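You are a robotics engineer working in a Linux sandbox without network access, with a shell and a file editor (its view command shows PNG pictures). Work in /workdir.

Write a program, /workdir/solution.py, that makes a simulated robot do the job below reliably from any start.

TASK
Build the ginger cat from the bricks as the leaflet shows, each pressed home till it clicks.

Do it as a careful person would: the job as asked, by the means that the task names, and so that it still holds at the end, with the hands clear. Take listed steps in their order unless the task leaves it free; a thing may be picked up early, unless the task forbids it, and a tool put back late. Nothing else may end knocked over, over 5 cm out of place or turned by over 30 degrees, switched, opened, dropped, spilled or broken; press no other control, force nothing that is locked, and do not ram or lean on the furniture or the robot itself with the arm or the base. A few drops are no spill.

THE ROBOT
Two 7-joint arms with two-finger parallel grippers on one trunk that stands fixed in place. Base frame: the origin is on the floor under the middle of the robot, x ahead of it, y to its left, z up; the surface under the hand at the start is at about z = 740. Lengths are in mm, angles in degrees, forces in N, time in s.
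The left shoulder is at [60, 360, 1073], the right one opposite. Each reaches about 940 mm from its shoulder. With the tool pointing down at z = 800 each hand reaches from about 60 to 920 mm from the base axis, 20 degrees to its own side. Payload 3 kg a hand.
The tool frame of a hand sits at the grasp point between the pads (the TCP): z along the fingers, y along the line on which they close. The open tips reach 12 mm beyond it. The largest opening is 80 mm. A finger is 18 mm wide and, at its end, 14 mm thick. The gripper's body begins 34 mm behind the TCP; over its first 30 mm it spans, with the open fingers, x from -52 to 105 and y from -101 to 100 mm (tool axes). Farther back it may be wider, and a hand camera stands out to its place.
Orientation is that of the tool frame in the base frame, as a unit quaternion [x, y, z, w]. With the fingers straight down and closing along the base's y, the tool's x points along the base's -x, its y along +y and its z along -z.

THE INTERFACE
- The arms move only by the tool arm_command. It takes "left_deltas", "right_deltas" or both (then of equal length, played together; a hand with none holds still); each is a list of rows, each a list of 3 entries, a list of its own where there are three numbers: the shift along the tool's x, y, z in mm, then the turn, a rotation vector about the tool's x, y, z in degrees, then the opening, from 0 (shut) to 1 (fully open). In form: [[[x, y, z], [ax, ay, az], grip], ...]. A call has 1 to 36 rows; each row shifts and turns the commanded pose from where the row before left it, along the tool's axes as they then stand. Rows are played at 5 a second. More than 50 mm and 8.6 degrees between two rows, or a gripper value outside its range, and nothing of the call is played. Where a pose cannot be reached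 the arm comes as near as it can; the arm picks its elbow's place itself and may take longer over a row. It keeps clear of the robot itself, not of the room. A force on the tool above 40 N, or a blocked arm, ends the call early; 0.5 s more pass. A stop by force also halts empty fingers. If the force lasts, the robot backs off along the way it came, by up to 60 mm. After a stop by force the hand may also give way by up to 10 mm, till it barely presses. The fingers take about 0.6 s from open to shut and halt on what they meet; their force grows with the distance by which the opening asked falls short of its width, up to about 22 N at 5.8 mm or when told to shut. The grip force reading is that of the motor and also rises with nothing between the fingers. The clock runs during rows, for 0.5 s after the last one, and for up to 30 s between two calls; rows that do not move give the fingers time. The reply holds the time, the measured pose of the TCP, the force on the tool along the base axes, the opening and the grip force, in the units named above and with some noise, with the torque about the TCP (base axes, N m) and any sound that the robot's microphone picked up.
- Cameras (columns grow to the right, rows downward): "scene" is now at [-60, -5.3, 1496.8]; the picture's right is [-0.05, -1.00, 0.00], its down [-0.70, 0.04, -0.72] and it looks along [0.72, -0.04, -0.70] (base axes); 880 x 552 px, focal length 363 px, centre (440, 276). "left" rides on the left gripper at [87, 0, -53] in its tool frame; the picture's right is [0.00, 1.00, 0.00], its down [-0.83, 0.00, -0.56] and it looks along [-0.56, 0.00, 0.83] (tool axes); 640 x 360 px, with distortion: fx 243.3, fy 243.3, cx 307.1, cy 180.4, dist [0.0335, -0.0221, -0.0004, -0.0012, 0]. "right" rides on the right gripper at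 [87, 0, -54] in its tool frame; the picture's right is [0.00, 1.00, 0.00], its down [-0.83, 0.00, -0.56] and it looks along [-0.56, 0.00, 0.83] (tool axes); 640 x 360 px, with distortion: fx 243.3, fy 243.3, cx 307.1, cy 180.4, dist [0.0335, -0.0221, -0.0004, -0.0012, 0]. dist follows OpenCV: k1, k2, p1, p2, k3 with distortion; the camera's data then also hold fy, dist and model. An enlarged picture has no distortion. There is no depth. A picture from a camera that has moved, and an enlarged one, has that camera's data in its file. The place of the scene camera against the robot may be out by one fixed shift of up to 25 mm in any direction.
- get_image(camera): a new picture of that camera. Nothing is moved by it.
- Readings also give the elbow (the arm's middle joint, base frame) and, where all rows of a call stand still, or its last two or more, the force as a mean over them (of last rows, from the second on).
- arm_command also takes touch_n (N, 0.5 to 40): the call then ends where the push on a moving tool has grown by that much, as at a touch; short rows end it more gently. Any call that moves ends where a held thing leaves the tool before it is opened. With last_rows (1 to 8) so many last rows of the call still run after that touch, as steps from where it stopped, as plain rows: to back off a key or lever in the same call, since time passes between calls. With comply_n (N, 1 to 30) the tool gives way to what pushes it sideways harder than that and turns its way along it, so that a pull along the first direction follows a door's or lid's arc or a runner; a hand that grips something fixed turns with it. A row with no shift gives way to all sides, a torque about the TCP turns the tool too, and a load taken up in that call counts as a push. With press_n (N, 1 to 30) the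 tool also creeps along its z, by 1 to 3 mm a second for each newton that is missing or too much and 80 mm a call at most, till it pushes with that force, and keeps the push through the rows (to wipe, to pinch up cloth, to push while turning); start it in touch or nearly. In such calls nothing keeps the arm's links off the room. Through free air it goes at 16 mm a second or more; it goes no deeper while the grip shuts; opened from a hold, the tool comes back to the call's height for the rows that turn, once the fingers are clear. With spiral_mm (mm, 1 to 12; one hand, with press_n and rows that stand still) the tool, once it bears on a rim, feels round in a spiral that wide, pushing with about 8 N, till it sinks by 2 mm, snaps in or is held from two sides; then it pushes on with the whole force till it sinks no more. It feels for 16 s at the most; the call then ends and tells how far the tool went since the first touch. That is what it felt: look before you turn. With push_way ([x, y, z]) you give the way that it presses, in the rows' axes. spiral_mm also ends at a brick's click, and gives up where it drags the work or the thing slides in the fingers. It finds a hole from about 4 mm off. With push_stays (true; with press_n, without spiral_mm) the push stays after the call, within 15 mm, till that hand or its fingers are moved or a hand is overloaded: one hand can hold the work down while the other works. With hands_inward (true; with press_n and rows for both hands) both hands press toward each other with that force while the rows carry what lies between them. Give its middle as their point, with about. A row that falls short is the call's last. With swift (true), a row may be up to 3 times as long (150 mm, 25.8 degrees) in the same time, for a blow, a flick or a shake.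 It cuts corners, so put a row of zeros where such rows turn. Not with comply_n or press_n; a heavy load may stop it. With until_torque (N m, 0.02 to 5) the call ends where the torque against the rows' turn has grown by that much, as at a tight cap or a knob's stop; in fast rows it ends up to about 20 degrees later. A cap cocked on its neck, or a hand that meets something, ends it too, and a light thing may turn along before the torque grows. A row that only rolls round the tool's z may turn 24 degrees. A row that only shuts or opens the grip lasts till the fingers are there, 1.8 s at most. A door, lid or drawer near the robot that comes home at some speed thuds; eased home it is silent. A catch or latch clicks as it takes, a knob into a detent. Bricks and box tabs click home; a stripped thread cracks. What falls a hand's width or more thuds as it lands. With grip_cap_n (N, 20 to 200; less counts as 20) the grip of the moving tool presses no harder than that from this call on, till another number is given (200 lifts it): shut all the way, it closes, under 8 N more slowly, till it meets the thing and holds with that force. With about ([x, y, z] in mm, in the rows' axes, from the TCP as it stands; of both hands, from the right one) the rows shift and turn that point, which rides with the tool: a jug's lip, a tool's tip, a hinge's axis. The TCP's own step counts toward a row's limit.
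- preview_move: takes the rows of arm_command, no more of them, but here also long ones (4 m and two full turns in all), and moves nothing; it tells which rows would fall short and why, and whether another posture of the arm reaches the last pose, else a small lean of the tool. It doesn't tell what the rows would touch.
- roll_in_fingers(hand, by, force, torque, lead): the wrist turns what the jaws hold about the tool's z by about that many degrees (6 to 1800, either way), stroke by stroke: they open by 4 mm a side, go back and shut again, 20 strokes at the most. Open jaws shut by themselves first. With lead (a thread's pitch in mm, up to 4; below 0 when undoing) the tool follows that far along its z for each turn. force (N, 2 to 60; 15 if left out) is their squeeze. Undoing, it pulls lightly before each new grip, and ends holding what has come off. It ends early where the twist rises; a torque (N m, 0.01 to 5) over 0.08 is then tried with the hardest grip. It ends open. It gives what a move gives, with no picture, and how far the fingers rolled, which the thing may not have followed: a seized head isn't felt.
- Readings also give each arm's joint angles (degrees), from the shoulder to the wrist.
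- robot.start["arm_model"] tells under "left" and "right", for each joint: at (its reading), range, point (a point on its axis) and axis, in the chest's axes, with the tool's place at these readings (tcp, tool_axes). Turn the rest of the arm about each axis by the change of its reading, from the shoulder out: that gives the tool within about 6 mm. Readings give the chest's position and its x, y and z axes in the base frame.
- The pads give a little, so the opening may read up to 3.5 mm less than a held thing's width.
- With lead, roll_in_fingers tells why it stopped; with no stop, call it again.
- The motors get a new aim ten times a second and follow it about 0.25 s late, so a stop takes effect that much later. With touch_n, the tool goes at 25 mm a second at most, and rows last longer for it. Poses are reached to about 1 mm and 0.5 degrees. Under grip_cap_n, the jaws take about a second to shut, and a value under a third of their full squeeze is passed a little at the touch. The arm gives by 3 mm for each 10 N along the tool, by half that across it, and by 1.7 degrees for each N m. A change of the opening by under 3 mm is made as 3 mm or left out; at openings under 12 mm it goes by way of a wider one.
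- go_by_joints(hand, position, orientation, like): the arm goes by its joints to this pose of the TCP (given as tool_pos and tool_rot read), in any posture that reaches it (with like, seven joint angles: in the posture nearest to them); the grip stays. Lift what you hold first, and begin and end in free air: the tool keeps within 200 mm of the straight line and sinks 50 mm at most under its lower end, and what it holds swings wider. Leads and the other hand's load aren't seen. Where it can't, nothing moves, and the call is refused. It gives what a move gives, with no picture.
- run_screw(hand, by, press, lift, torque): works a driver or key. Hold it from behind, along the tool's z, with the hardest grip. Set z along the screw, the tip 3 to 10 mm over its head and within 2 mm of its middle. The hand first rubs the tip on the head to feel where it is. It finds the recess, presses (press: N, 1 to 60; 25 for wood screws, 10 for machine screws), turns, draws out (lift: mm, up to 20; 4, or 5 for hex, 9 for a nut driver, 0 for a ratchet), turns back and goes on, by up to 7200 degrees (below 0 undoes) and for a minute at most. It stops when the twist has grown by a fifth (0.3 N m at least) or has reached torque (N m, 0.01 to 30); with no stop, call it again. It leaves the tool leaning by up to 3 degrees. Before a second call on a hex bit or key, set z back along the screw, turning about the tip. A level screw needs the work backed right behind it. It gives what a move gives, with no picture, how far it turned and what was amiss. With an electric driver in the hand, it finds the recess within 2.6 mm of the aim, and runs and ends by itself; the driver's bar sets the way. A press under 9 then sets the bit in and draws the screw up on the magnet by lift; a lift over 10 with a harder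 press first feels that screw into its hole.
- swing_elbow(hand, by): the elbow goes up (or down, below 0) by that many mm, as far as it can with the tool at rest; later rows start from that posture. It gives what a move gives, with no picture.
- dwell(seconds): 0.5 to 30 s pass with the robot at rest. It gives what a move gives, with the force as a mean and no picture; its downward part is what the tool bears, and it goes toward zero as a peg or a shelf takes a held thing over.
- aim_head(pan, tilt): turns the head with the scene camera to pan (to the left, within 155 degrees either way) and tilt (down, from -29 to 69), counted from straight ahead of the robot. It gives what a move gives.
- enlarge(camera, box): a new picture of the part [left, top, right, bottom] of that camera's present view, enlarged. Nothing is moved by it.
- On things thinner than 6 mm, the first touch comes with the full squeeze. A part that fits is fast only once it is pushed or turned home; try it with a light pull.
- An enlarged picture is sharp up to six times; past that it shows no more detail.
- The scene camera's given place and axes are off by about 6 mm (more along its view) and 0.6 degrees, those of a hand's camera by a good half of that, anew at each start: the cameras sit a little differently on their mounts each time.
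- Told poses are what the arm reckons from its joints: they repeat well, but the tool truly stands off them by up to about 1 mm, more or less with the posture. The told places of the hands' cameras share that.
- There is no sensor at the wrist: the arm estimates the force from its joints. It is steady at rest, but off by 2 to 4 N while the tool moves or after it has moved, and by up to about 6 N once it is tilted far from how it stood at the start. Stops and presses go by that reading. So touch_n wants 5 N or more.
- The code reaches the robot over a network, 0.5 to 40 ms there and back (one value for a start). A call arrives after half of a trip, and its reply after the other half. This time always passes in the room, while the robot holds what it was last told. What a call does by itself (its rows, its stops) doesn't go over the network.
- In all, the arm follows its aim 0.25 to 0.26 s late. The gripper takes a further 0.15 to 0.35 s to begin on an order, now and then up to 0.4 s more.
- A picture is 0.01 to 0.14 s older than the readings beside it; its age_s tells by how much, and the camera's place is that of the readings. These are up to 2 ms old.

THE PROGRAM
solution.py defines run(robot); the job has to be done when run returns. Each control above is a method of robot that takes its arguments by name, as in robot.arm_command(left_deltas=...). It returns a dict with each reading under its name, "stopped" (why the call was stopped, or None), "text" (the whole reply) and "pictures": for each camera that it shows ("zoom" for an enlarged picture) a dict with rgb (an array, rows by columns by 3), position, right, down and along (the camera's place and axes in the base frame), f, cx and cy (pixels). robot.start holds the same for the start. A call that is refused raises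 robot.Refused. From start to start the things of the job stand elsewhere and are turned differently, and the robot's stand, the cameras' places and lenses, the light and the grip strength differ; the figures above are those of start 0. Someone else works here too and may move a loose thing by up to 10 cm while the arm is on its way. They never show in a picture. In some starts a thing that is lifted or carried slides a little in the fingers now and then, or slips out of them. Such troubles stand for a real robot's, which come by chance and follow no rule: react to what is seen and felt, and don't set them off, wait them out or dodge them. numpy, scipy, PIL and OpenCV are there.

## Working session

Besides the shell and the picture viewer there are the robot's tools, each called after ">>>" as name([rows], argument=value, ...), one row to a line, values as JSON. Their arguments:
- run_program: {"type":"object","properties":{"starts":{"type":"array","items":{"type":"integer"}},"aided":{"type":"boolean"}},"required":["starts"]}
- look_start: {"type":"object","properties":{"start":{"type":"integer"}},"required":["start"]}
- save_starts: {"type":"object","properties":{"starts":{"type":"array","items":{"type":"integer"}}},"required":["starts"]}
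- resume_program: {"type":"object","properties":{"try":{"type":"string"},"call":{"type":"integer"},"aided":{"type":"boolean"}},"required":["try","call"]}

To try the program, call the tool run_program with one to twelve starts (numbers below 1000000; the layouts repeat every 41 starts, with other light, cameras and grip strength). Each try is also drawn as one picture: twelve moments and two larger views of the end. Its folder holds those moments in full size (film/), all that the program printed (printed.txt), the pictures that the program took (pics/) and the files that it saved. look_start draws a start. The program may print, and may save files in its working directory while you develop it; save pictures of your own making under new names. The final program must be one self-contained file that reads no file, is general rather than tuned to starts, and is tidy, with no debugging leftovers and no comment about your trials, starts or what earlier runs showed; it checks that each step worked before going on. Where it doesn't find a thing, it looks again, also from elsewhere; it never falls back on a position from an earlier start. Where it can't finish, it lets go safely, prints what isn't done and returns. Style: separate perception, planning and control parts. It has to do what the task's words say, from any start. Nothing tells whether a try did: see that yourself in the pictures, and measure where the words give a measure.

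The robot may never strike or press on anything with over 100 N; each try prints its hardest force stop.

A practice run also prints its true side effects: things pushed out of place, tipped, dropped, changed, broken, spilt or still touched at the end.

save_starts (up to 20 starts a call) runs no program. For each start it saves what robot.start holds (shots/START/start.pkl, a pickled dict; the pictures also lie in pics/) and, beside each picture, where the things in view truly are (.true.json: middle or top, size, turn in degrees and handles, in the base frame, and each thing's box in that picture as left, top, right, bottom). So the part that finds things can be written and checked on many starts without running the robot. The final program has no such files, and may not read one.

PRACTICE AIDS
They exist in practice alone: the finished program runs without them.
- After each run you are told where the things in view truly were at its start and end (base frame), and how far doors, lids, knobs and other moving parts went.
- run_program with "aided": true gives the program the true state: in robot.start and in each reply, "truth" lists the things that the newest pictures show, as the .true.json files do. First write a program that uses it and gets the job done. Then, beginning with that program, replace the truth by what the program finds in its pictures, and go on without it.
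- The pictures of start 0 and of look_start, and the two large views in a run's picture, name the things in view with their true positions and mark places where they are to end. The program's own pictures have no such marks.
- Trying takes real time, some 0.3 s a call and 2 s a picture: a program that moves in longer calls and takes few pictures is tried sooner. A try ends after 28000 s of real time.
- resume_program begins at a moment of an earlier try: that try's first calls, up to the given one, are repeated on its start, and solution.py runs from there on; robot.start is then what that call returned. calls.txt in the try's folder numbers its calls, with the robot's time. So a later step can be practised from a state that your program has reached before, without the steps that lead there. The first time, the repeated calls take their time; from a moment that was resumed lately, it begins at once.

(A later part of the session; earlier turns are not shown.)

```bash
cd /workdir; cat src/d_detect.py src/f_sight.py
```

```text
# ======================================================================================
# Perception: finding the pieces, the base and the leaflet
# ======================================================================================

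FAMILY = {"white": "white", "green": "green", "orange": "warm", "red": "warm", "brown": "warm"}
TABLE_TONES = np.array([0.07, -0.2, 5.0])


class Colours:
    """A picture's pixels sorted by their colour against that of the table round them."""

    def __init__(self, view):
        logs = np.log(cv2.GaussianBlur(view.rgb, (0, 0), 1.2) + 6)
        tones = np.dstack([logs[..., 0] - logs[..., 1], logs[..., 2] - logs[..., 1], logs[..., 0]])
        plain = np.all(np.abs(tones - TABLE_TONES)[..., :2] < (0.36, 0.38), axis=2) & (view.rgb.max(axis=2) > 55)
        typical = np.median(tones[plain], axis=0) if plain.any() else TABLE_TONES
        bare = plain & np.all(np.abs(tones - typical)[..., :2] < (0.1, 0.11), axis=2)
        reach = 25 * view.scale(view.on_level(view.size / 2, TABLE_Z))
        for _ in range(2):
            self.tones = tones - self._spread(tones, bare, typical, reach)
            bare &= self.tones[..., 1] < 0.025
        red, blue, light = self.tones.transpose(2, 0, 1)
        self.table = self._largest_hull(bare)
        grey = (np.abs(red) < 0.2) & (light > -0.9)
        lit = widen(grey & (blue > 0.06), -2)
        near_lit = cv2.distanceTransform(1 - lit, cv2.DIST_L2, 3) < 0.6 * reach
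        shaded = grey & near_lit & (cv2.GaussianBlur(blue.clip(-0.05, 0.08), (0, 0), 1.5) > 0.022)
        self.masks = {"warm": red > 0.22, "green": red < -0.25, "white": shaded}

    @staticmethod
    def _spread(tones, bare, typical, reach, thin=8):
        """The table's tones, carried over the things that lie on it."""
        weighted = np.dstack([tones * bare[..., None], bare]).astype(np.float32)
        small = cv2.resize(weighted, None, fx=1 / thin, fy=1 / thin, interpolation=cv2.INTER_AREA)
        small = cv2.GaussianBlur(small, (0, 0), max(reach / thin, 1.0))
        mean = (small[..., :3] + 1e-3 * typical) / (small[..., 3:] + 1e-3)
        return cv2.resize(mean.astype(np.float32), tones.shape[1::-1])

    @staticmethod
    def _largest_hull(mask):
        hull = np.zeros(mask.shape, np.uint8)
        for blob in blobs(widen(mask, -2), 1)[:1]:
            fill(hull, cv2.convexHull(cv2.findNonZero(blob.astype(np.uint8)))[:, 0])
        return hull > 0

    def name(self, region):
        """The colour of a region of the picture."""
        if not region.any():
            return None
        red, blue, light = np.median(self.tones[region], axis=0)
        if red < -0.2:
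            return "green"
        if red < 0.15:
            return "white" if blue > 0.02 else None
        if light < -0.5 and red < 1.0:
            return "brown"
        return "red" if red > 0.7 and blue > -0.35 * red else "orange"


def blobs(mask, least):
    """The connected parts of a mask with at least so many pixels, the largest first."""
    _, labels, stats, _ = cv2.connectedComponentsWithStats(mask.astype(np.uint8))
    areas = stats[1:, cv2.CC_STAT_AREA]
    return [labels == 1 + i for i in np.argsort(-areas)[:40] if areas[i] >= least]


def centre_of(blob):
    return np.argwhere(blob).mean(axis=0)[::-1]


@dataclass(eq=False)
class Piece:
    """A loose piece where it was last seen."""
    kind: Kind
    pose: np.ndarray
    support: float = 0.0

    @property
    def corners(self):
        return apply(self.pose, piece_model(self.kind).corners)

    @property
    def bounds(self):
        return self.kind.bounds.moved(self.pose)

    @property
    def radius(self):
        return np.linalg.norm(self.kind.half)

    @property
    def standing(self):
        """Whether it is on the table, the right way up."""
        return tilt_of(self.pose) < 0.5 and abs(self.pose[2, 3] - TABLE_Z) < 0.5

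    def overlaps(self, other):
        return self.bounds.distance(other.bounds.corners.mean(axis=0)) < 3


class Silhouettes:
    """Lays the outlines of models over one blob, seen from above on the level z, 1 mm a cell."""

    def __init__(self, view, blob, unknown, z, margin):
        self.eye, self.z = view.eye, z
        rim = view.on_level(cv2.convexHull(cv2.findNonZero(blob.astype(np.uint8)))[:, 0], z)[:, :2]
        self.spot = (rim.min(axis=0) + rim.max(axis=0)) / 2
        reach = np.minimum(rim.max(axis=0) - self.spot, 200) + margin
        self.origin = self.spot - reach
        xs, ys = np.meshgrid(*(start + np.arange(2 * size) for start, size in zip(self.origin, reach)))
        pixels = view.project(np.dstack([xs, ys, np.full_like(xs, z)]))
        self.worth = sample(np.where(blob, 1, np.where(unknown, 0, -1)).astype(np.float32), pixels)
        self.worth /= max(self.worth.clip(min=0).sum(), 1)

    def best(self, model, rest):
        """The best place for a model that rests in this way, with the share of the blob it explains."""
        pose = shift(*self.spot, self.z) @ rest
        rays = apply(pose, model.corners) - self.eye
        cast = self.eye[:2] + rays[:, :2] * (self.z - self.eye[2]) / rays[:, 2:]
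        low = cast.min(axis=0)
        size = (np.ceil(cast.max(axis=0) - low) + 1).astype(int)[::-1]
        if np.any(size > self.worth.shape):
            return -np.inf, pose
        stamp = np.zeros(size, np.uint8)
        fill(stamp, cv2.convexHull((cast - low).astype(np.float32))[:, 0])
        _, score, _, at = cv2.minMaxLoc(cv2.matchTemplate(self.worth, stamp.astype(np.float32), cv2.TM_CCORR))
        parallax = (self.eye[2] - apply(pose, model.middle)[2]) / (self.eye[2] - self.z)
        return score, shift(*(self.origin + at - low) * parallax) @ pose

    def ranked(self, model, rests, count):
        return sorted((self.best(model, rest) for rest in rests), key=lambda found: -found[0])[:count]


def upright(period, step=9):
    return [turn(z=yaw) for yaw in range(0, period, step)]


def explain_blob(view, colours, blob, unknown, family):
    """The piece that best accounts for a blob, or for a part of it."""
    shapes = {(kind.form, kind.columns): kind for kind in KINDS if FAMILY[kind.colour] == family}
    silhouettes = Silhouettes(view, blob, unknown, TABLE_Z, 30)
    guesses = [(score, kind, pose) for kind in shapes.values()
               for score, pose in silhouettes.ranked(piece_model(kind), upright(kind.period), 4 if kind.period > 180 else 2)]
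    top = max(score for score, _, _ in guesses)
    best, best_merit = None, 0.0
    for score, shape, pose in guesses:
        if score < 0.62 * top:
            continue
        fit = EdgeFitter(view, piece_model(shape), pose).search((3, 3, 0, 0, 0, 8)).refine(ON_TABLE).result()
        region = view.mask([apply(fit.pose, shape.body.corners)])
        kind = Kind(colours.name(region & ~unknown), shape.form, shape.columns)
        inside, outside = (region & blob).sum(), (region & ~blob & ~unknown).sum()
        merit = fit.support + 0.5 * (inside - outside) / (blob.sum() * top)
        if kind in KINDS and fit.support > 0.55 and fit.shown > 0.6 and inside > 1.5 * outside and merit > best_merit:
            best, best_merit = Piece(kind, fit.pose, fit.support), merit
    return best


def find_pieces(view, known):
    """The loose pieces in a picture. known: corner sets of other things that it may show."""
    colours = Colours(view)
    unknown = view.mask([solid.corners for solid in view.blockers] + list(known), 2)
    pieces = []
    for family, mask in colours.masks.items():
        queue = blobs(widen(widen(mask & ~unknown, -1), 1), 60)
        while queue:
            blob = queue.pop()
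            spot = view.on_level(centre_of(blob), TABLE_Z + FLAT)
            area = blob.sum() / view.scale(spot) ** 2
            cut = blob[[0, -1]].any() or blob[:, [0, -1]].any()
            if cut or not (200 < area < 12000 and colours.table[blob].mean() > 0.3):
                continue
            piece = explain_blob(view, colours, blob, unknown, family)
            if piece:
                pieces.append(piece)
                taken = view.mask([piece.corners], view.scale(spot))
                unknown |= taken
                queue += blobs(widen(widen(blob & ~taken, -2), 2), 60)
    return pieces


@lru_cache(maxsize=None)
def tipped_rests(kind):
    """A piece tipped over each of its edges by several angles, with its lowest corner on the level 0."""
    rests = []
    for edge, angle in itertools.product(range(0, kind.period, 90), (0, 20, 42, 66, 90, 120, 155, 180)):
        tipped = turn(y=angle) @ turn(z=edge)
        corners = apply(tipped, piece_model(kind).corners)
        rests.append(shift(*-apply(tipped, piece_model(kind).middle)[:2], -corners[:, 2].min()) @ tipped)
    return rests


def stray_blobs(view, colours, kind, known):
    """The patches of a piece's colour that the known things, pairs of kind and pose, do not explain."""
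    family = FAMILY[kind.colour]
    scale = view.scale(view.on_level(view.size / 2, TABLE_Z))
    alike = [apply(pose, piece_model(other).corners) for other, pose in known if FAMILY[other.colour] == family]
    fingers = [solid.corners for solid in view.blockers]
    mask = colours.masks[family] & ~view.mask(alike + fingers, 2 * scale)
    found = blobs(widen(widen(mask, -1.5 * scale), 1.5 * scale), 80 * scale ** 2)
    return [blob for blob in found if blob.sum() < 15000 * scale ** 2]


def levels_under(view, blob, solids):
    """The heights at which the thing that makes this blob might rest."""
    levels = {TABLE_Z}
    for solid in solids:
        top = solid.corners[:, 2].max()
        middle = view.on_level(centre_of(blob), top + 8)
        if solid.distance(middle - [0, 0, 9]) < 14 and all(other.distance(middle) > 0 for other in solids):
            levels.add(round(top))
    return levels


def find_stray(view, kind, known, guesses=()):
    """A piece that may lie in any way, also on other things, or None. guesses: poses to try as well."""
    colours, model = Colours(view), piece_model(kind)
    solids = [other.bounds.moved(pose) for other, pose in known]
    patches = stray_blobs(view, colours, kind, known)
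    hiding = [solid for solid, (other, _) in zip(solids, known) if other != BASE or kind.colour == BASE.colour]
    unknown = view.mask([solid.corners for solid in view.blockers + hiding], 2)
    poses = list(guesses)
    for blob in patches[:2]:
        ranked = []
        for level in levels_under(view, blob, solids):
            silhouettes = Silhouettes(view, blob, unknown, level, 30)
            for rest in tipped_rests(kind):
                ranked += silhouettes.ranked(model, [spin @ rest for spin in upright(360, 12)], 3)
        poses += [pose for _, pose in sorted(ranked, key=lambda found: -found[0])[:60]]
    coloured, covered = colours.masks[FAMILY[kind.colour]], view.mask([solid.corners for solid in view.blockers], 2)
    view = view.behind(hiding)
    best, best_merit = None, 0.0
    for pose in poses:
        fitter = EdgeFitter(view, model, pose).search((2.4, 2.4, 2.4, 0, 0, 0))
        fitter.refine(UNBOUND, (2.5, 2, 1.5, 1.2)).pick_edges()
        fit = fitter.refine(UNBOUND).result()
        corners, region = apply(fit.pose, model.corners), view.mask([apply(fit.pose, kind.body.corners)])
        sunk = max([TABLE_Z - corners[:, 2].min()] + [-solid.distance(corners).min() - STUD_HEIGHT for solid in solids])
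        if fit.support < 0.5 or fit.shown < 0.4 or sunk > 3 or colours.name(region & ~covered) != kind.colour:
            continue
        merit = fit.support + 0.5 * max([(region & blob).sum() / blob.sum() for blob in patches], default=0)
        merit -= (region & ~coloured & ~unknown).sum() / region.sum()
        if merit > best_merit and not any(solid.distance(apply(fit.pose, model.middle)) < 0 for solid in solids):
            best, best_merit = fit, merit
    if best and tilt_of(best.pose) < 6 and abs(best.pose[2, 3] - TABLE_Z) < 2.5:
        level = level_pose(*best.pose[:2, 3], TABLE_Z, yaw_of(best.pose))
        best = EdgeFitter(view, model, level).refine(ON_TABLE, (2, 1.5, 1, 0.6, 0.4)).result()
    return best and Piece(kind, best.pose, best.support)


def find_base(view, count=0, height_doubt=0.0):
    """The base with so many pieces on it, wherever it is in the picture, or None."""
    colours = Colours(view)
    coloured = colours.masks["warm"] | colours.masks["white"] if count else False
    green = colours.masks["green"]
    unknown = view.mask([solid.corners for solid in view.blockers], 2) | coloured | green
    heights = TABLE_Z + np.linspace(-height_doubt, height_doubt, 7 if height_doubt else 1)
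    model, fits = cat_model(count), []
    for blob in blobs(widen(widen(widen(green, 3), -6), 3), 200)[:3]:
        if blob.sum() / view.scale(view.on_level(centre_of(blob), TABLE_Z)) ** 2 < 2500:
            continue
        rough = Silhouettes(view, blob, unknown, TABLE_Z, 90).ranked(cat_model(0), upright(180, 4), 1)[0][1]
        rests = [turn(z=yaw_of(rough) + change) for change in np.arange(-6, 7, 1.5)]
        guesses = [Silhouettes(view, blob, unknown, z, 90).ranked(cat_model(0), rests, 1)[0] for z in heights]
        for _, pose in sorted(guesses, key=lambda guess: -guess[0])[:2]:
            for flip in (0, 180) if count else (0,):
                fitter = EdgeFitter(view, model, pose @ turn(z=flip))
                fitter.search((5, 5, height_doubt / 3, 0, 0, 1.5), 1.2)
                fitter.refine(UNBOUND if height_doubt else ON_TABLE, (1.2, 1, 1, 0.8, 0.6, 0.5, 0.4))
                fits.append(fitter.result())
    best = max(fits, key=lambda fit: fit.support, default=None)
    return best if best and best.support > 0.55 and best.shown > 0.5 else None


def find_leaflet(view):
    """The leaflet's pose, found from the green view from above that is printed on it, or None."""
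    mark = apply(SHEET, [0, *np.mean(SHEET_PLAN_VIEW, axis=1)])
    fits = []
    for blob in blobs(widen(Colours(view).masks["green"], 1), 150)[:4]:
        spot = view.on_level(centre_of(blob), TABLE_Z + mark[2])
        for yaw in range(-48, 49, 8):
            fitter = EdgeFitter(view, leaflet_model(), level_pose(*spot, yaw) @ shift(*-mark))
            fitter.search((21, 15, 0, 0, 0, 4), 3.0).refine(ON_TABLE, (4, 3, 2, 2))
            fits.append(fitter.result())
    best = max(fits, key=lambda fit: fit.support * fit.shown, default=None)
    return best if best and best.support > 0.5 and best.shown > 0.45 else None


# ======================================================================================
# Perception: what is known of the table, and the looks that keep it up to date
# ======================================================================================

class Trouble(Exception):
    """Something is not as expected. place: where to look, if that is known."""

    def __init__(self, message, place=None):
        super().__init__(message)
        self.place = place


class Table:
    """The base with the pieces built so far, the loose pieces and the leaflet."""

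    def __init__(self):
        self.base = None
        self.built = 0
        self.pieces = []
        self.leaflet = None

    def cat(self, count=None):
        parts = cat_parts(self.built if count is None else count)
        return [kind.bounds.moved(self.base @ seat) for kind, seat in parts]

    def stand(self):
        return [] if self.leaflet is None else [LEAFLET_STAND.moved(self.leaflet)]

    def obstacles(self, without=None, count=None):
        return self.cat(count) + self.stand() + [piece.bounds for piece in self.pieces if piece is not without]

    def known(self):
        """Kind and pose of every piece whose place is known."""
        built = [(kind, self.base @ seat) for kind, seat in cat_parts(self.built)]
        return built + [(piece.kind, piece.pose) for piece in self.pieces]

    def missing(self):
        """The kinds of which more are needed than are known to lie about."""
        needed = Counter(step.kind for step in STEPS[self.built:])
        return list(needed - Counter(piece.kind for piece in self.pieces))

    def note(self, seen):
        """Takes in pieces that were just seen; they replace what was thought to lie there."""
        for piece in seen:
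            self.pieces = [old for old in self.pieces if not piece.overlaps(old)] + [piece]


class Sight:
    """Takes pictures and reads the table's state from them."""

    def __init__(self, robot, arms, table):
        self.robot, self.arms, self.table = robot, arms, table
        self.lenses, self.mounts, self.corrections = {}, {}, {}
        for name, picture in robot.start["pictures"].items():
            self.lenses[name] = picture["rgb"].shape[1::-1], (picture["cx"], picture["cy"]), picture["f"]
            self.mounts[name] = inverse(self.carrier(name)) @ camera_pose(picture)
            self.corrections[name] = np.eye(4)

    # ---- taking pictures

    def carrier(self, name):
        return self.arms[name].pose if name in self.arms else np.eye(4)

    def pixels(self, name, points):
        """Where a camera's whole picture would show these points now."""
        _, centre, focal_length = self.lenses[name]
        local = apply(inverse(self.carrier(name) @ self.mounts[name] @ self.corrections[name]), points)
        return centre + focal_length * local[:, :2] / np.maximum(local[:, 2:], 20)

    def enlarge(self, name, pixels):
        """A view of the part of a camera's picture that holds these pixels."""
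        size = np.array(self.lenses[name][0])
        low, high = pixels.min(axis=0).clip(0, size), pixels.max(axis=0).clip(0, size)
        span = size * max(np.max((high - low) / size), 1 / 5)
        corner = np.clip((low + high - span) / 2, 0, size - span)
        reply = self.robot.enlarge(camera=name, box=[int(round(edge)) for edge in (*corner, *corner + span)])
        view = View(reply["pictures"]["zoom"], self.corrections[name])
        if name in self.arms:
            view.tool = self.arms[name].pose
            view.blockers = [solid.moved(view.tool) for solid in finger_solids(self.arms[name].gap)]
        return view

    def look(self, name, points):
        return self.enlarge(name, self.pixels(name, points))

    def overview(self, name="scene"):
        return self.look(name, box((520, 1080), (-420, 280), (TABLE_Z, TABLE_Z + 120)))

    # ---- the table as a whole

    def sight_base(self, name, margin, height_doubt):
        """The camera's told pose and the bare base as this camera sees it, for solve_camera."""
        x, y = BASE.half + margin
        view = self.look(name, apply(self.table.base, box((-x, x), (-y, y), [0])))
        fit = find_base(view, 0, height_doubt)
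        return fit and (view.told, inverse(view.pose) @ facing_like(fit.pose, self.table.base))

    def follow_base(self, name):
        """Takes note if the base has been moved."""
        table = self.table
        fit = find_base(self.look(name, apply(table.base, square(170, (0, 90)))), table.built)
        if fit:
            seen = facing_like(fit.pose, table.base)
            if gap(seen, table.base) > 3 or abs(wrap(yaw_of(seen) - yaw_of(table.base))) > 1.5:
                table.base = seen

    def survey(self):
        """Finds the leaflet and the loose pieces with the scene camera; the arms are out of the way."""
        table, overview = self.table, self.overview()
        leaflet = find_leaflet(overview)
        if leaflet:
            table.leaflet = leaflet.pose
        overview = overview.behind(table.cat())
        table.pieces = [piece for piece in table.pieces
                        if not piece.standing or not overview.shows(piece.corners, -np.inf).all()]
        pixels = self.pixels("scene", box((520, 1010), (-600, 450), [TABLE_Z]))
        low, high, size = pixels.min(axis=0), pixels.max(axis=0), np.array([205, 128])
        counts = np.ceil((high - low - size) / (size - (50, 35))).clip(min=0).astype(int) + 1
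        for corner in itertools.product(*map(np.linspace, low, high - size, counts)):
            self.read_pieces(self.enlarge("scene", np.array([corner, corner + size])))

    # ---- loose pieces

    def read_pieces(self, view):
        """Notes the pieces in a view that stand on the table."""
        table = self.table
        others = table.cat() + table.stand() + [piece.bounds for piece in table.pieces if not piece.standing]
        seen = find_pieces(view, [solid.corners for solid in others])
        table.note(seen)
        return seen

    def read_stray(self, view, kind, guesses):
        """Notes a piece of this kind in a view, however it lies."""
        piece = find_stray(view, kind, self.table.known(), guesses)
        self.table.pieces += [piece] if piece else []
        return piece

    def look_at_piece(self, side, piece):
        """The piece as the hand's camera finds it now, near where it was, or None."""
        view = self.look(side, piece.corners.mean(axis=0) * [1, 1, 0] + square(piece.radius + 35, [piece.pose[2, 3]]))
        self.table.pieces.remove(piece)
        for seen in self.read_pieces(view) if piece.standing else ():
            if seen.kind == piece.kind and gap(seen.pose, piece.pose) < 20:
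                if seen.support > 0.68:
                    return seen
                self.table.pieces.remove(seen)
        return self.read_stray(view, piece.kind, [piece.pose]) if piece.kind in self.table.missing() else None

    def look_for_missing(self, side, place):
        """Looks for the missing pieces round a place."""
        table = self.table
        view = self.look(side, place + square(130))
        self.read_pieces(view)
        view.blockers += table.stand()
        colours = Colours(view)
        for kind in table.missing():
            patches = stray_blobs(view, colours, kind, table.known())
            spots = [view.on_level(centre_of(blob), TABLE_Z + BRICK / 2) for blob in patches]
            for spot in sorted(spots, key=lambda spot: np.linalg.norm(spot - place))[:3]:
                close = self.look(side, spot + square(np.linalg.norm(kind.half) + 30))
                if self.read_stray(close, kind, ()):
                    break

    # ---- the piece in hand, and its seat

    @staticmethod
    def read_hold(view, kind, hold):
        """The pose of a held piece in the tool frame; between the pads it can only slide and swing."""
        across = np.abs(hold[1, :3]) > 0.7
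        fits = []
        for swing in (0, 9):
            fitter = EdgeFitter(view, piece_model(kind), view.tool @ hold)
            fitter.search(np.r_[np.where(across, 1.6, 6.4), np.where(across, swing, 0)])
            fitter.refine(np.r_[np.where(across, 1.0, 3.0), np.where(across, 0.5 + swing / 3, 0.5)])
            fits.append(fitter.result())
        fit = fits[int(fits[1].support > fits[0].support + 0.06)]
        return Fit(inverse(view.tool) @ fit.pose, fit.support, fit.shown)

    def read_cat(self, view):
        """Notes where the cat is in a close view of it. A slight lean takes up the camera's error at its top."""
        level = level_pose(*self.table.base[:3, 3], yaw_of(self.table.base))
        fitter = EdgeFitter(view, cat_model(self.table.built), level).search((5, 5, 0, 0, 0, 2))
        fit = fitter.refine((9, 9, 2, 0, 0, 9)).refine((9, 9, 2, 1, 1, 9)).result()
        if fit.support < 0.5:
            self.follow_base("right")
            raise Trouble("the cat is not where it was")
        self.table.base = fit.pose

    def view_of_seat(self, step, pose):
        """A view of a piece at this pose together with the cat round its seat."""
        around = apply(self.table.base @ step.seat @ turn(z=step.yaw), box((-24, 60), (-45, 45), [0]))
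        return self.look("right", np.vstack([apply(pose, step.kind.bounds.corners), around]))

    def look_at_seat(self, step, hold):
        """Finds the held piece and the cat in one picture. Gives the hold."""
        view = self.view_of_seat(step, self.arms["right"].pose @ hold)
        held = self.read_hold(view.behind(self.table.cat()), step.kind, hold)
        if held.support < 0.45:
            raise Trouble("the {} is not in the fingers as it was taken".format(step.kind))
        self.read_cat(view.behind([step.kind.bounds.moved(view.tool @ held.pose)]))
        return held.pose

    def stands_proud(self, step):
        """Whether the piece that was added last is seen to stand over its seat."""
        table = self.table
        view = self.view_of_seat(step, table.base @ step.seat)
        self.read_cat(view.behind(table.cat()[-1:]))
        seat = table.base @ step.seat
        fitter = EdgeFitter(view.behind(table.cat()[:-1]), piece_model(step.kind), shift(z=1.6) @ seat)
        fit = fitter.search((0, 0.8, 3.2, 0, 0, 0)).refine((0.05, 0.5, 9, 0.2, 0.2, 0.1)).result()
        return fit.support > 0.5 and fit.pose[2, 3] - seat[2, 3] > 1.8
```

```bash
cd /workdir; cat src/g_plan.py
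```

```text
# ======================================================================================
# Planning: clearances and grasps
# ======================================================================================

APPROACH = 70.0
PAD_MIDDLE = 3.3
FORCE_PER_STUD = 2.4
HARDEST = 30.0
LOW_TIPS, HIGH_TIPS = 1.2, 6.5
PITCHES = (0, -15, 15, -26, 25, 33, -34, 40, -42)


def edge_balls(solids, spacing, radius):
    """Balls along the edges of these bodies."""
    points = [np.linspace(start, end, int(np.linalg.norm(end - start) / spacing) + 2)
              for solid in solids for start, end, _, _ in solid.edges()]
    return np.insert(np.unique(np.vstack(points).round(3), axis=0), 3, radius, axis=1)


@lru_cache(maxsize=None)
def hand_balls(opening):
    return np.vstack([edge_balls(finger_solids(opening), 5, 1.0), HAND_BALLS])


@lru_cache(maxsize=None)
def piece_balls(kind):
    return edge_balls([kind.bounds], 8, 0.0)


def moved_balls(pose, balls):
    return np.column_stack([apply(pose, balls[:, :3]), balls[:, 3]])


def lowest(balls):
    return (balls[:, 2] - balls[:, 3]).min()


class Room:
    """Tells how far the robot keeps from a set of obstacles."""

    def __init__(self, solids):
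        most = max(len(solid.planes) for solid in solids)
        self.planes = np.array([np.resize(solid.planes, (most, 4)) for solid in solids])

    def distances(self, points):
        return (self.planes[..., :3] @ points.T + self.planes[..., 3:]).max(axis=1).min(axis=0)

    def clearance(self, balls):
        return (self.distances(balls[:, :3]) - balls[:, 3]).min()

    def for_arm(self, side, tool, opening):
        """The clearance of fingers, gripper, wrist and forearm, also from the table top."""
        wrist = wrist_of(tool, side)
        forearm = [[*wrist + share * (SHOULDER[side] - wrist), 68] for share in (0, 0.1, 0.2, 0.3)]
        balls = np.vstack([moved_balls(tool, hand_balls(opening)), forearm])
        return min(self.clearance(balls), lowest(balls[balls[:, 3] > 5]) - TABLE_Z)

    def for_approach(self, side, tool, opening):
        """The clearance on the way in along the fingers; below 0 also if that is out of reach."""
        least = np.inf if reach_left(tool, side) > 6 else -np.inf
        for back in (0, 20, APPROACH):
            if least > 0:
                least = min(least, self.for_arm(side, tool @ shift(z=-back), opening))
        return least


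@dataclass
class Grasp:
    """A way to take a piece, or with no width to push it. hold: the piece's pose in the tool frame."""
    side: str
    tool: np.ndarray
    hold: np.ndarray
    width: float
    cost: float
    opening: float = 0.0


def fitted(grasp, room):
    """The grasp with an opening that keeps clear of the neighbours, or None."""
    for spare, cost in ((12, 0), (6, 8)) if grasp.width else ((0, 0),):
        opening = round(grasp.width + spare)
        clearance = room.for_approach(grasp.side, grasp.tool, opening)
        if clearance > 0.1:
            return replace(grasp, opening=opening, cost=grasp.cost + cost + 2 * max(0, 4 - clearance))
    return None


def building_grasps(piece, step):
    """The grasps from which the right hand can set a piece on the cat.

    The fingers close across the cat, with the camera on the side of its head.
    """
    kind = piece.kind
    tips = HIGH_TIPS if kind.height == BRICK else LOW_TIPS
    hold = inverse(turn(z=180 - step.yaw) @ shift(-step.grip_at, 0, tips + TIP) @ DOWN)
    for yaw in range(0, 360, kind.period) if piece.standing else ():
        tool = piece.pose @ turn(z=yaw) @ inverse(hold)
        yield Grasp("right", tool, hold, 2 * kind.half[1], abs(tool_numbers(tool, "right")[3] - 60) / 40)


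def fingers_have_room(step, hold):
    """Whether the fingers stay off the neighbour and off what lies under a piece that they hold so."""
    corners = apply(turn(z=step.yaw) @ inverse(hold), finger_solids(0)[0].corners)
    floor = -0.6 if step.bricks_below else STUD_HEIGHT
    return corners[:, 2].min() > floor and (corners[:, 0] * step.beside).max() < step.kind.half[0] + 0.5


def touched_hold(hold, rise):
    """A seen hold, moved along the camera's ray so that it agrees with the piece resting on the studs."""
    error = np.clip(STUD_HEIGHT - 0.25 - rise, -1, 1)
    return shift(0.9 * error, 0, -error) @ hold


def fingertips_on(step):
    """The tool's pose, in a piece's frame, with the shut fingers on the part of its top that bears on studs."""
    along = step.kind.studs[0, 0] if step.kind.form == "slope" else step.grip_at
    return shift(along, 0, step.kind.bounds.corners[:, 2].max() + TIP) @ turn(z=180 - step.yaw) @ DOWN


def press_forces(step):
    """The force that presses a piece home, and the most that is tried. The narrow ones stand on overhangs."""
    force = FORCE_PER_STUD * studs_under(step) + 4
    return force, force + 2 if step.kind.columns == 1 else min(force + 12, HARDEST)


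def level_axes(piece):
    """The headings of those of a piece's long and cross axes that lie about level, both ways."""
    axes = [axis for axis in piece.pose[:3, :2].T if abs(axis[2]) < 0.45]
    return [heading(axis * way) for axis in axes for way in (1, -1)]


def lifted_to(tool, height):
    """The shift that brings the lowest corner of the fingers to this height."""
    return shift(z=height - apply(tool, finger_solids(0)[0].corners)[:, 2].min())


def plain_grasps(piece, skews=(0,), shares=(0, -0.2, 0.2), pitches=PITCHES):
    """The grasps of either hand on a piece, however it lies. Taken askew, it turns as the fingers shut."""
    corners = piece.corners
    middle = apply(piece.pose, piece.kind.body.corners).mean(axis=0)
    for closing, skew in itertools.product(level_axes(piece), skews):
        frame = shift(*middle) @ turn(z=closing + skew - 90)
        length, width, _ = np.ptp(apply(inverse(frame), corners), axis=0)
        for pitch, share, rise in itertools.product(pitches, shares, (0, 6)) if width + 12 <= WIDEST else ():
            tool = frame @ shift(x=share * length) @ DOWN @ turn(y=pitch) @ shift(z=-PAD_MIDDLE)
            tool = shift(z=max(lifted_to(tool, corners[:, 2].min() + LOW_TIPS)[2, 3], 0) + rise) @ tool
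            hold = inverse(tool) @ piece.pose
            if piece.kind.body.distance(apply(inverse(hold), [0, 0, PAD_MIDDLE])) < 7.5:
                cost = 0.5 * abs(pitch) + 0.6 * abs(share) * length + 0.1 * width + rise + 0.5 * abs(skew)
                yield from (Grasp(side, tool, hold, width, cost) for side in SHOULDER)


def strained_grasps(piece):
    """Grasps for a piece at the very end of the reach: askew, or by its end."""
    return plain_grasps(piece, (0, -12, 12, -24, 24), (0, -0.2, 0.2, -0.36, 0.36), (-26, 25, 33, 40))


def fingertip_poses(piece, way):
    """Hands, poses of their fingertips over a piece, and costs, for moving it on this heading."""
    frame = shift(*piece.corners.mean(axis=0)) @ turn(z=way)
    width = np.ptp(apply(inverse(frame), piece.corners)[:, 1])
    for yaw, pitch, share in itertools.product(range(0, 360, 30), PITCHES, (0, -0.25, 0.25)):
        tool = frame @ shift(y=share * width) @ turn(z=yaw) @ DOWN @ turn(y=pitch) @ shift(9 * np.sign(pitch), 0, -TIP)
        cost = 0.3 * abs(pitch) + 60 * abs(share) + 8 * bool(yaw % 90)
        yield from ((side, tool, cost) for side in SHOULDER if reach_left(tool, side) > 0)


def pushes(piece, way):
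    """Poses of the shut fingers behind a piece, from which they push it on this heading."""
    heights, own = piece.corners[:, 2], Room([piece.bounds])
    back = shift(*apply(turn(z=way), [-3, 0, 0]))
    for side, tool, cost in fingertip_poses(piece, way):
        tool = lifted_to(tool, max(heights.max() - 11, heights.min() + 2)) @ tool
        while own.clearance(moved_balls(tool, hand_balls(0))) < 2:
            tool, cost = back @ tool, cost + 0.6
        yield Grasp(side, tool, None, 0, cost)


def drags(piece, way):
    """Poses of the shut fingers bearing on a piece's top, from which they draw it on this heading."""
    for side, tool, cost in fingertip_poses(piece, way):
        yield Grasp(side, lifted_to(tool, piece.corners[:, 2].max() - 2.8) @ tool, None, 0, cost)


def upright_before(tool, side):
    """An easy pose over the table, from which the hand can lean into this one."""
    place = SHOULDER[side][:2] + 620 * outward(tool, side)
    return tool_pose((*place, TABLE_Z + 190), tool_numbers(tool, side)[3])


def remoteness(pose):
    return min(gap(pose, shift(*shoulder)) for shoulder in SHOULDER.values())


def settled(kind, pose):
    """A piece after it has come to stand on the table under this pose."""
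    return Piece(kind, level_pose(*pose[:2, 3], TABLE_Z, yaw_of(pose)))


def letting_go(kind, grasp):
    """The cost and the tool's pose, over the origin, of letting a piece go as upright as can be."""
    options = []
    for pitch in PITCHES + (48, 58, 69, 80):
        tool = DOWN @ turn(y=pitch)
        piece_height = -apply(tool @ grasp.hold, piece_model(kind).corners)[:, 2].min()
        hand_height = max(4 - lowest(moved_balls(tool, HAND_BALLS)), lifted_to(tool, 0.9)[2, 3])
        tilt, fall = tilt_of(tool @ grasp.hold), max(hand_height - piece_height, 0)
        cost = tilt + 1.5 * fall + 100 * (tilt > 78)
        options.append((cost, shift(z=TABLE_Z + piece_height + fall + 0.3) @ tool))
    return min(options, key=lambda option: option[0])


# ======================================================================================
# Planning: what to do next
# ======================================================================================

@dataclass
class Move:
    """A piece is added to the cat, or carried or pushed till the tool is at the pose end."""
    action: str
    piece: Piece
    grasp: Grasp
    end: np.ndarray = None


class Planner:
    """Chooses moves, free places and ways from what is known of the table."""

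    def __init__(self, table):
        self.table = table
        self.ground = None
        self.spots = None
        self.failed = []
        self.crowded = None

    def mark_out_ground(self):
        """Pieces are set down only among the places where things lay, so surely on the table."""
        places = [piece.pose[:2, 3] for piece in self.table.pieces]
        places = np.vstack([*places, apply(self.table.base, square(110))[:, :2]])
        self.ground = Solid([(*place, TABLE_Z + up) for place in places for up in (-99, 99)])
        grid = box(*map(np.arange, places.min(axis=0), places.max(axis=0), (15, 15)), [TABLE_Z + 3])
        self.spots = grid[self.ground.distance(grid) < 0]

    def due(self, kind):
        """The last step for which a piece of this kind is wanted."""
        return max(index for index, step in enumerate(STEPS) if step.kind == kind)

    def usable(self, grasps, room):
        """Those of these grasps that have room and have not failed before, the plainest first."""
        for grasp in sorted(grasps, key=lambda grasp: grasp.cost):
            if not any(np.abs(to_vector(inverse(tool) @ grasp.tool)).max() < 5 for tool in self.failed):
                yield from filter(None, [fitted(grasp, room)])

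    def best_building_grasp(self, piece, index, room):
        grasps = self.usable(building_grasps(piece, STEPS[index]), room)
        return min(grasps, key=lambda grasp: grasp.cost, default=None)

    def add(self, piece):
        """The move that adds this piece to the cat straight from where it lies, or None."""
        if piece.kind == STEPS[self.table.built].kind:
            grasp = self.best_building_grasp(piece, self.table.built, Room(self.table.obstacles(piece)))
            return grasp and Move("add", piece, grasp)
        return None

    def free_spots(self, piece, room):
        """The spots within the right hand's reach with room round this piece, near and roomy ones first."""
        free = room.distances(self.spots) - piece.radius
        cost = np.linalg.norm(self.spots - piece.pose[:3, 3], axis=1) - 8 * np.minimum(free, 35)
        good = (free > 8) & (np.linalg.norm(self.spots - SHOULDER["right"], axis=1) < 840)
        if self.crowded is not None and self.crowded.kind != piece.kind:
            good &= np.linalg.norm(self.spots - self.crowded.pose[:3, 3], axis=1) > 140
        return [self.spots[index, :2] for index in np.argsort(cost) if good[index]]

    def set_down(self, piece, grasps):
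        """The carry by one of these grasps to where the piece can be taken for building, or None."""
        index = self.table.built if piece.kind == STEPS[self.table.built].kind else self.due(piece.kind)
        room, later = (Room(self.table.obstacles(piece, count)) for count in (None, max(index, self.table.built)))
        releases = [(grasp, letting_go(piece.kind, grasp)[1]) for grasp in grasps]
        spots = self.free_spots(piece, room) if grasps else []
        for spot in spots[:20] + spots[20::8]:
            for change, (grasp, release) in itertools.product(sorted(range(-150, 181, 30), key=abs), releases):
                let_go = turn(z=tool_numbers(grasp.tool, grasp.side)[3] + change) @ release
                end = shift(*spot - apply(let_go @ grasp.hold, piece_model(piece.kind).middle)[:2]) @ let_go
                if room.for_approach(grasp.side, end, grasp.opening) < 2.5:
                    continue
                after = self.best_building_grasp(settled(piece.kind, end @ grasp.hold), index, later)
                if tilt_of(end @ grasp.hold) > 45 or after and after.cost < 5:
                    return Move("carry", piece, grasp, end)
        return None

    def carry(self, piece, grasps_of=plain_grasps):
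        grasps = [replace(grasp, cost=grasp.cost + (0 if piece.standing else 2 * letting_go(piece.kind, grasp)[0]))
                  for grasp in grasps_of(piece) if reach_left(grasp.tool, grasp.side) > 0]
        grasps = itertools.islice(self.usable(grasps, Room(self.table.obstacles(piece))), 12)
        return self.set_down(piece, sorted(grasps, key=lambda grasp: grasp.cost)[:6])

    def push(self, piece, starts_of=pushes):
        """The shortest push to where the piece can be taken, else one that brings it nearer, else None."""
        room = Room(self.table.obstacles(piece))
        balls = moved_balls(piece.pose, piece_balls(piece.kind))
        needed = min(2.0, room.clearance(balls) - 1)
        headings = [axis + change for axis in level_axes(piece)[:1] for change in range(0, 360, 90)]
        ways = {way: list(itertools.islice(self.usable(starts_of(piece, way), room), 12)) for way in headings}
        best, nearest = None, remoteness(piece.pose) - 12
        for distance, way in itertools.product(range(10, 131, 10), headings):
            travel = shift(*apply(turn(z=way), [distance, 0, 0]))
            moved = Piece(piece.kind, travel @ piece.pose)
            free = room.clearance(moved_balls(travel, balls)) > needed and self.ground.distance(moved.pose[:3, 3]) < 25
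            ways[way] = [start for start in ways[way] if free and room.for_approach(start.side, travel @ start.tool, 0) > 1]
            if ways[way] and distance > 10:
                move = Move("push", piece, ways[way][0], travel @ ways[way][0].tool)
                easy = (grasp for grasp in plain_grasps(moved, shares=[0]) if reach_left(grasp.tool, grasp.side) > 20)
                if any(self.usable(easy, room)):
                    return move
                if remoteness(moved.pose) < nearest:
                    best, nearest = move, remoteness(moved.pose)
        return best

    def move_for(self, *pieces):
        """The plainest move that can be made with any of these pieces, or None."""
        plans = (self.add, self.carry, self.push, partial(self.carry, grasps_of=strained_grasps),
                 partial(self.push, starts_of=drags))
        return next(filter(None, (plan(piece) for plan in plans for piece in pieces)), None)

    def walled_in(self, piece):
        """Whether the cat will have grown too tall beside this piece by the time it is wanted."""
        room = Room(self.table.cat(self.due(piece.kind)))
        grasps = plain_grasps(piece, shares=[0], pitches=(0, -15, 15))
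        return gap(piece.pose, self.table.base) < 240 and not any(self.usable(grasps, room))

    def next_move(self):
        """First fallen and walled-in pieces, then the leaflet's next one, or else what lies in its way."""
        table, wanted = self.table, STEPS[self.table.built].kind
        self.crowded = None
        pieces = sorted(table.pieces, key=lambda piece: gap(piece.pose, table.base))
        alike = [piece for piece in pieces if piece.kind == wanted]
        move = self.move_for(*(piece for piece in pieces if not piece.standing))
        move = move or self.move_for(*filter(self.walled_in, pieces))
        move = move or self.move_for(*alike)
        for self.crowded in () if move else alike:
            near = [piece for piece in pieces if 0 < gap(piece.pose, self.crowded.pose) < 135]
            move = self.move_for(*sorted(near, key=lambda piece: gap(piece.pose, self.crowded.pose)))
            if move:
                break
        if not move:
            raise Trouble(("there is no way to take the {}" if alike else "no {} is in sight").format(wanted))
        return move

    def search_places(self):
        """Places from round which all of the ground can be seen, those near the cat first."""
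        low, high = self.spots.min(axis=0)[:2] + 60, self.spots.max(axis=0)[:2] - 60
        places = box(*map(np.linspace, low, high, np.ceil((high - low) / 220).astype(int) + 1), [TABLE_Z])
        return sorted(places, key=lambda place: gap(shift(*place), self.table.base))

    def stands(self, place):
        """Hands and poses from which their camera sees a place: from the front, and from either side."""
        room = Room(self.table.obstacles())
        side = "left" if place[1] > 120 else "right"
        out = outward(shift(*place), side)
        for yaw in heading(out) + np.array([0, -80, 80]) * OUTWARD[side]:
            tools = [tool_pose((*place[:2] - back * out, TABLE_Z + height), yaw)
                     for height in range(110, 291, 30) for back in (0, 40, 80, 120)]
            good = (tool for tool in tools if reach_left(tool, side) > 10 and room.for_arm(side, tool, WIDEST) > 30)
            yield from ((side, tool) for tool in itertools.islice(good, 1))

    def way(self, side, start, goal, opening, load=None):
        """Poses to pass on the way between two poses: no higher than the things between them ask."""
        room = Room(self.table.obstacles())
        margin = 30 if len(self.table.missing()) > (load is not None) else 12
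        for height in np.arange(min(start[2, 3], goal[2, 3]), TABLE_Z + 330, 15):
            ends = [shift(z=max(height - pose[2, 3], 0)) @ pose for pose in (start, goal)]
            poses = tool_path(*ends, side, np.linspace(0, 1, 25))
            clear = np.array([room.for_arm(side, pose, opening) for pose in poses])
            if load is not None:
                clear = np.minimum(clear, [room.clearance(moved_balls(pose, load)) for pose in poses])
            if clear.min() >= max(min(margin, clear[0] - 1, clear[-1] - 1), 4):
                break
        return [*ends, goal]
```

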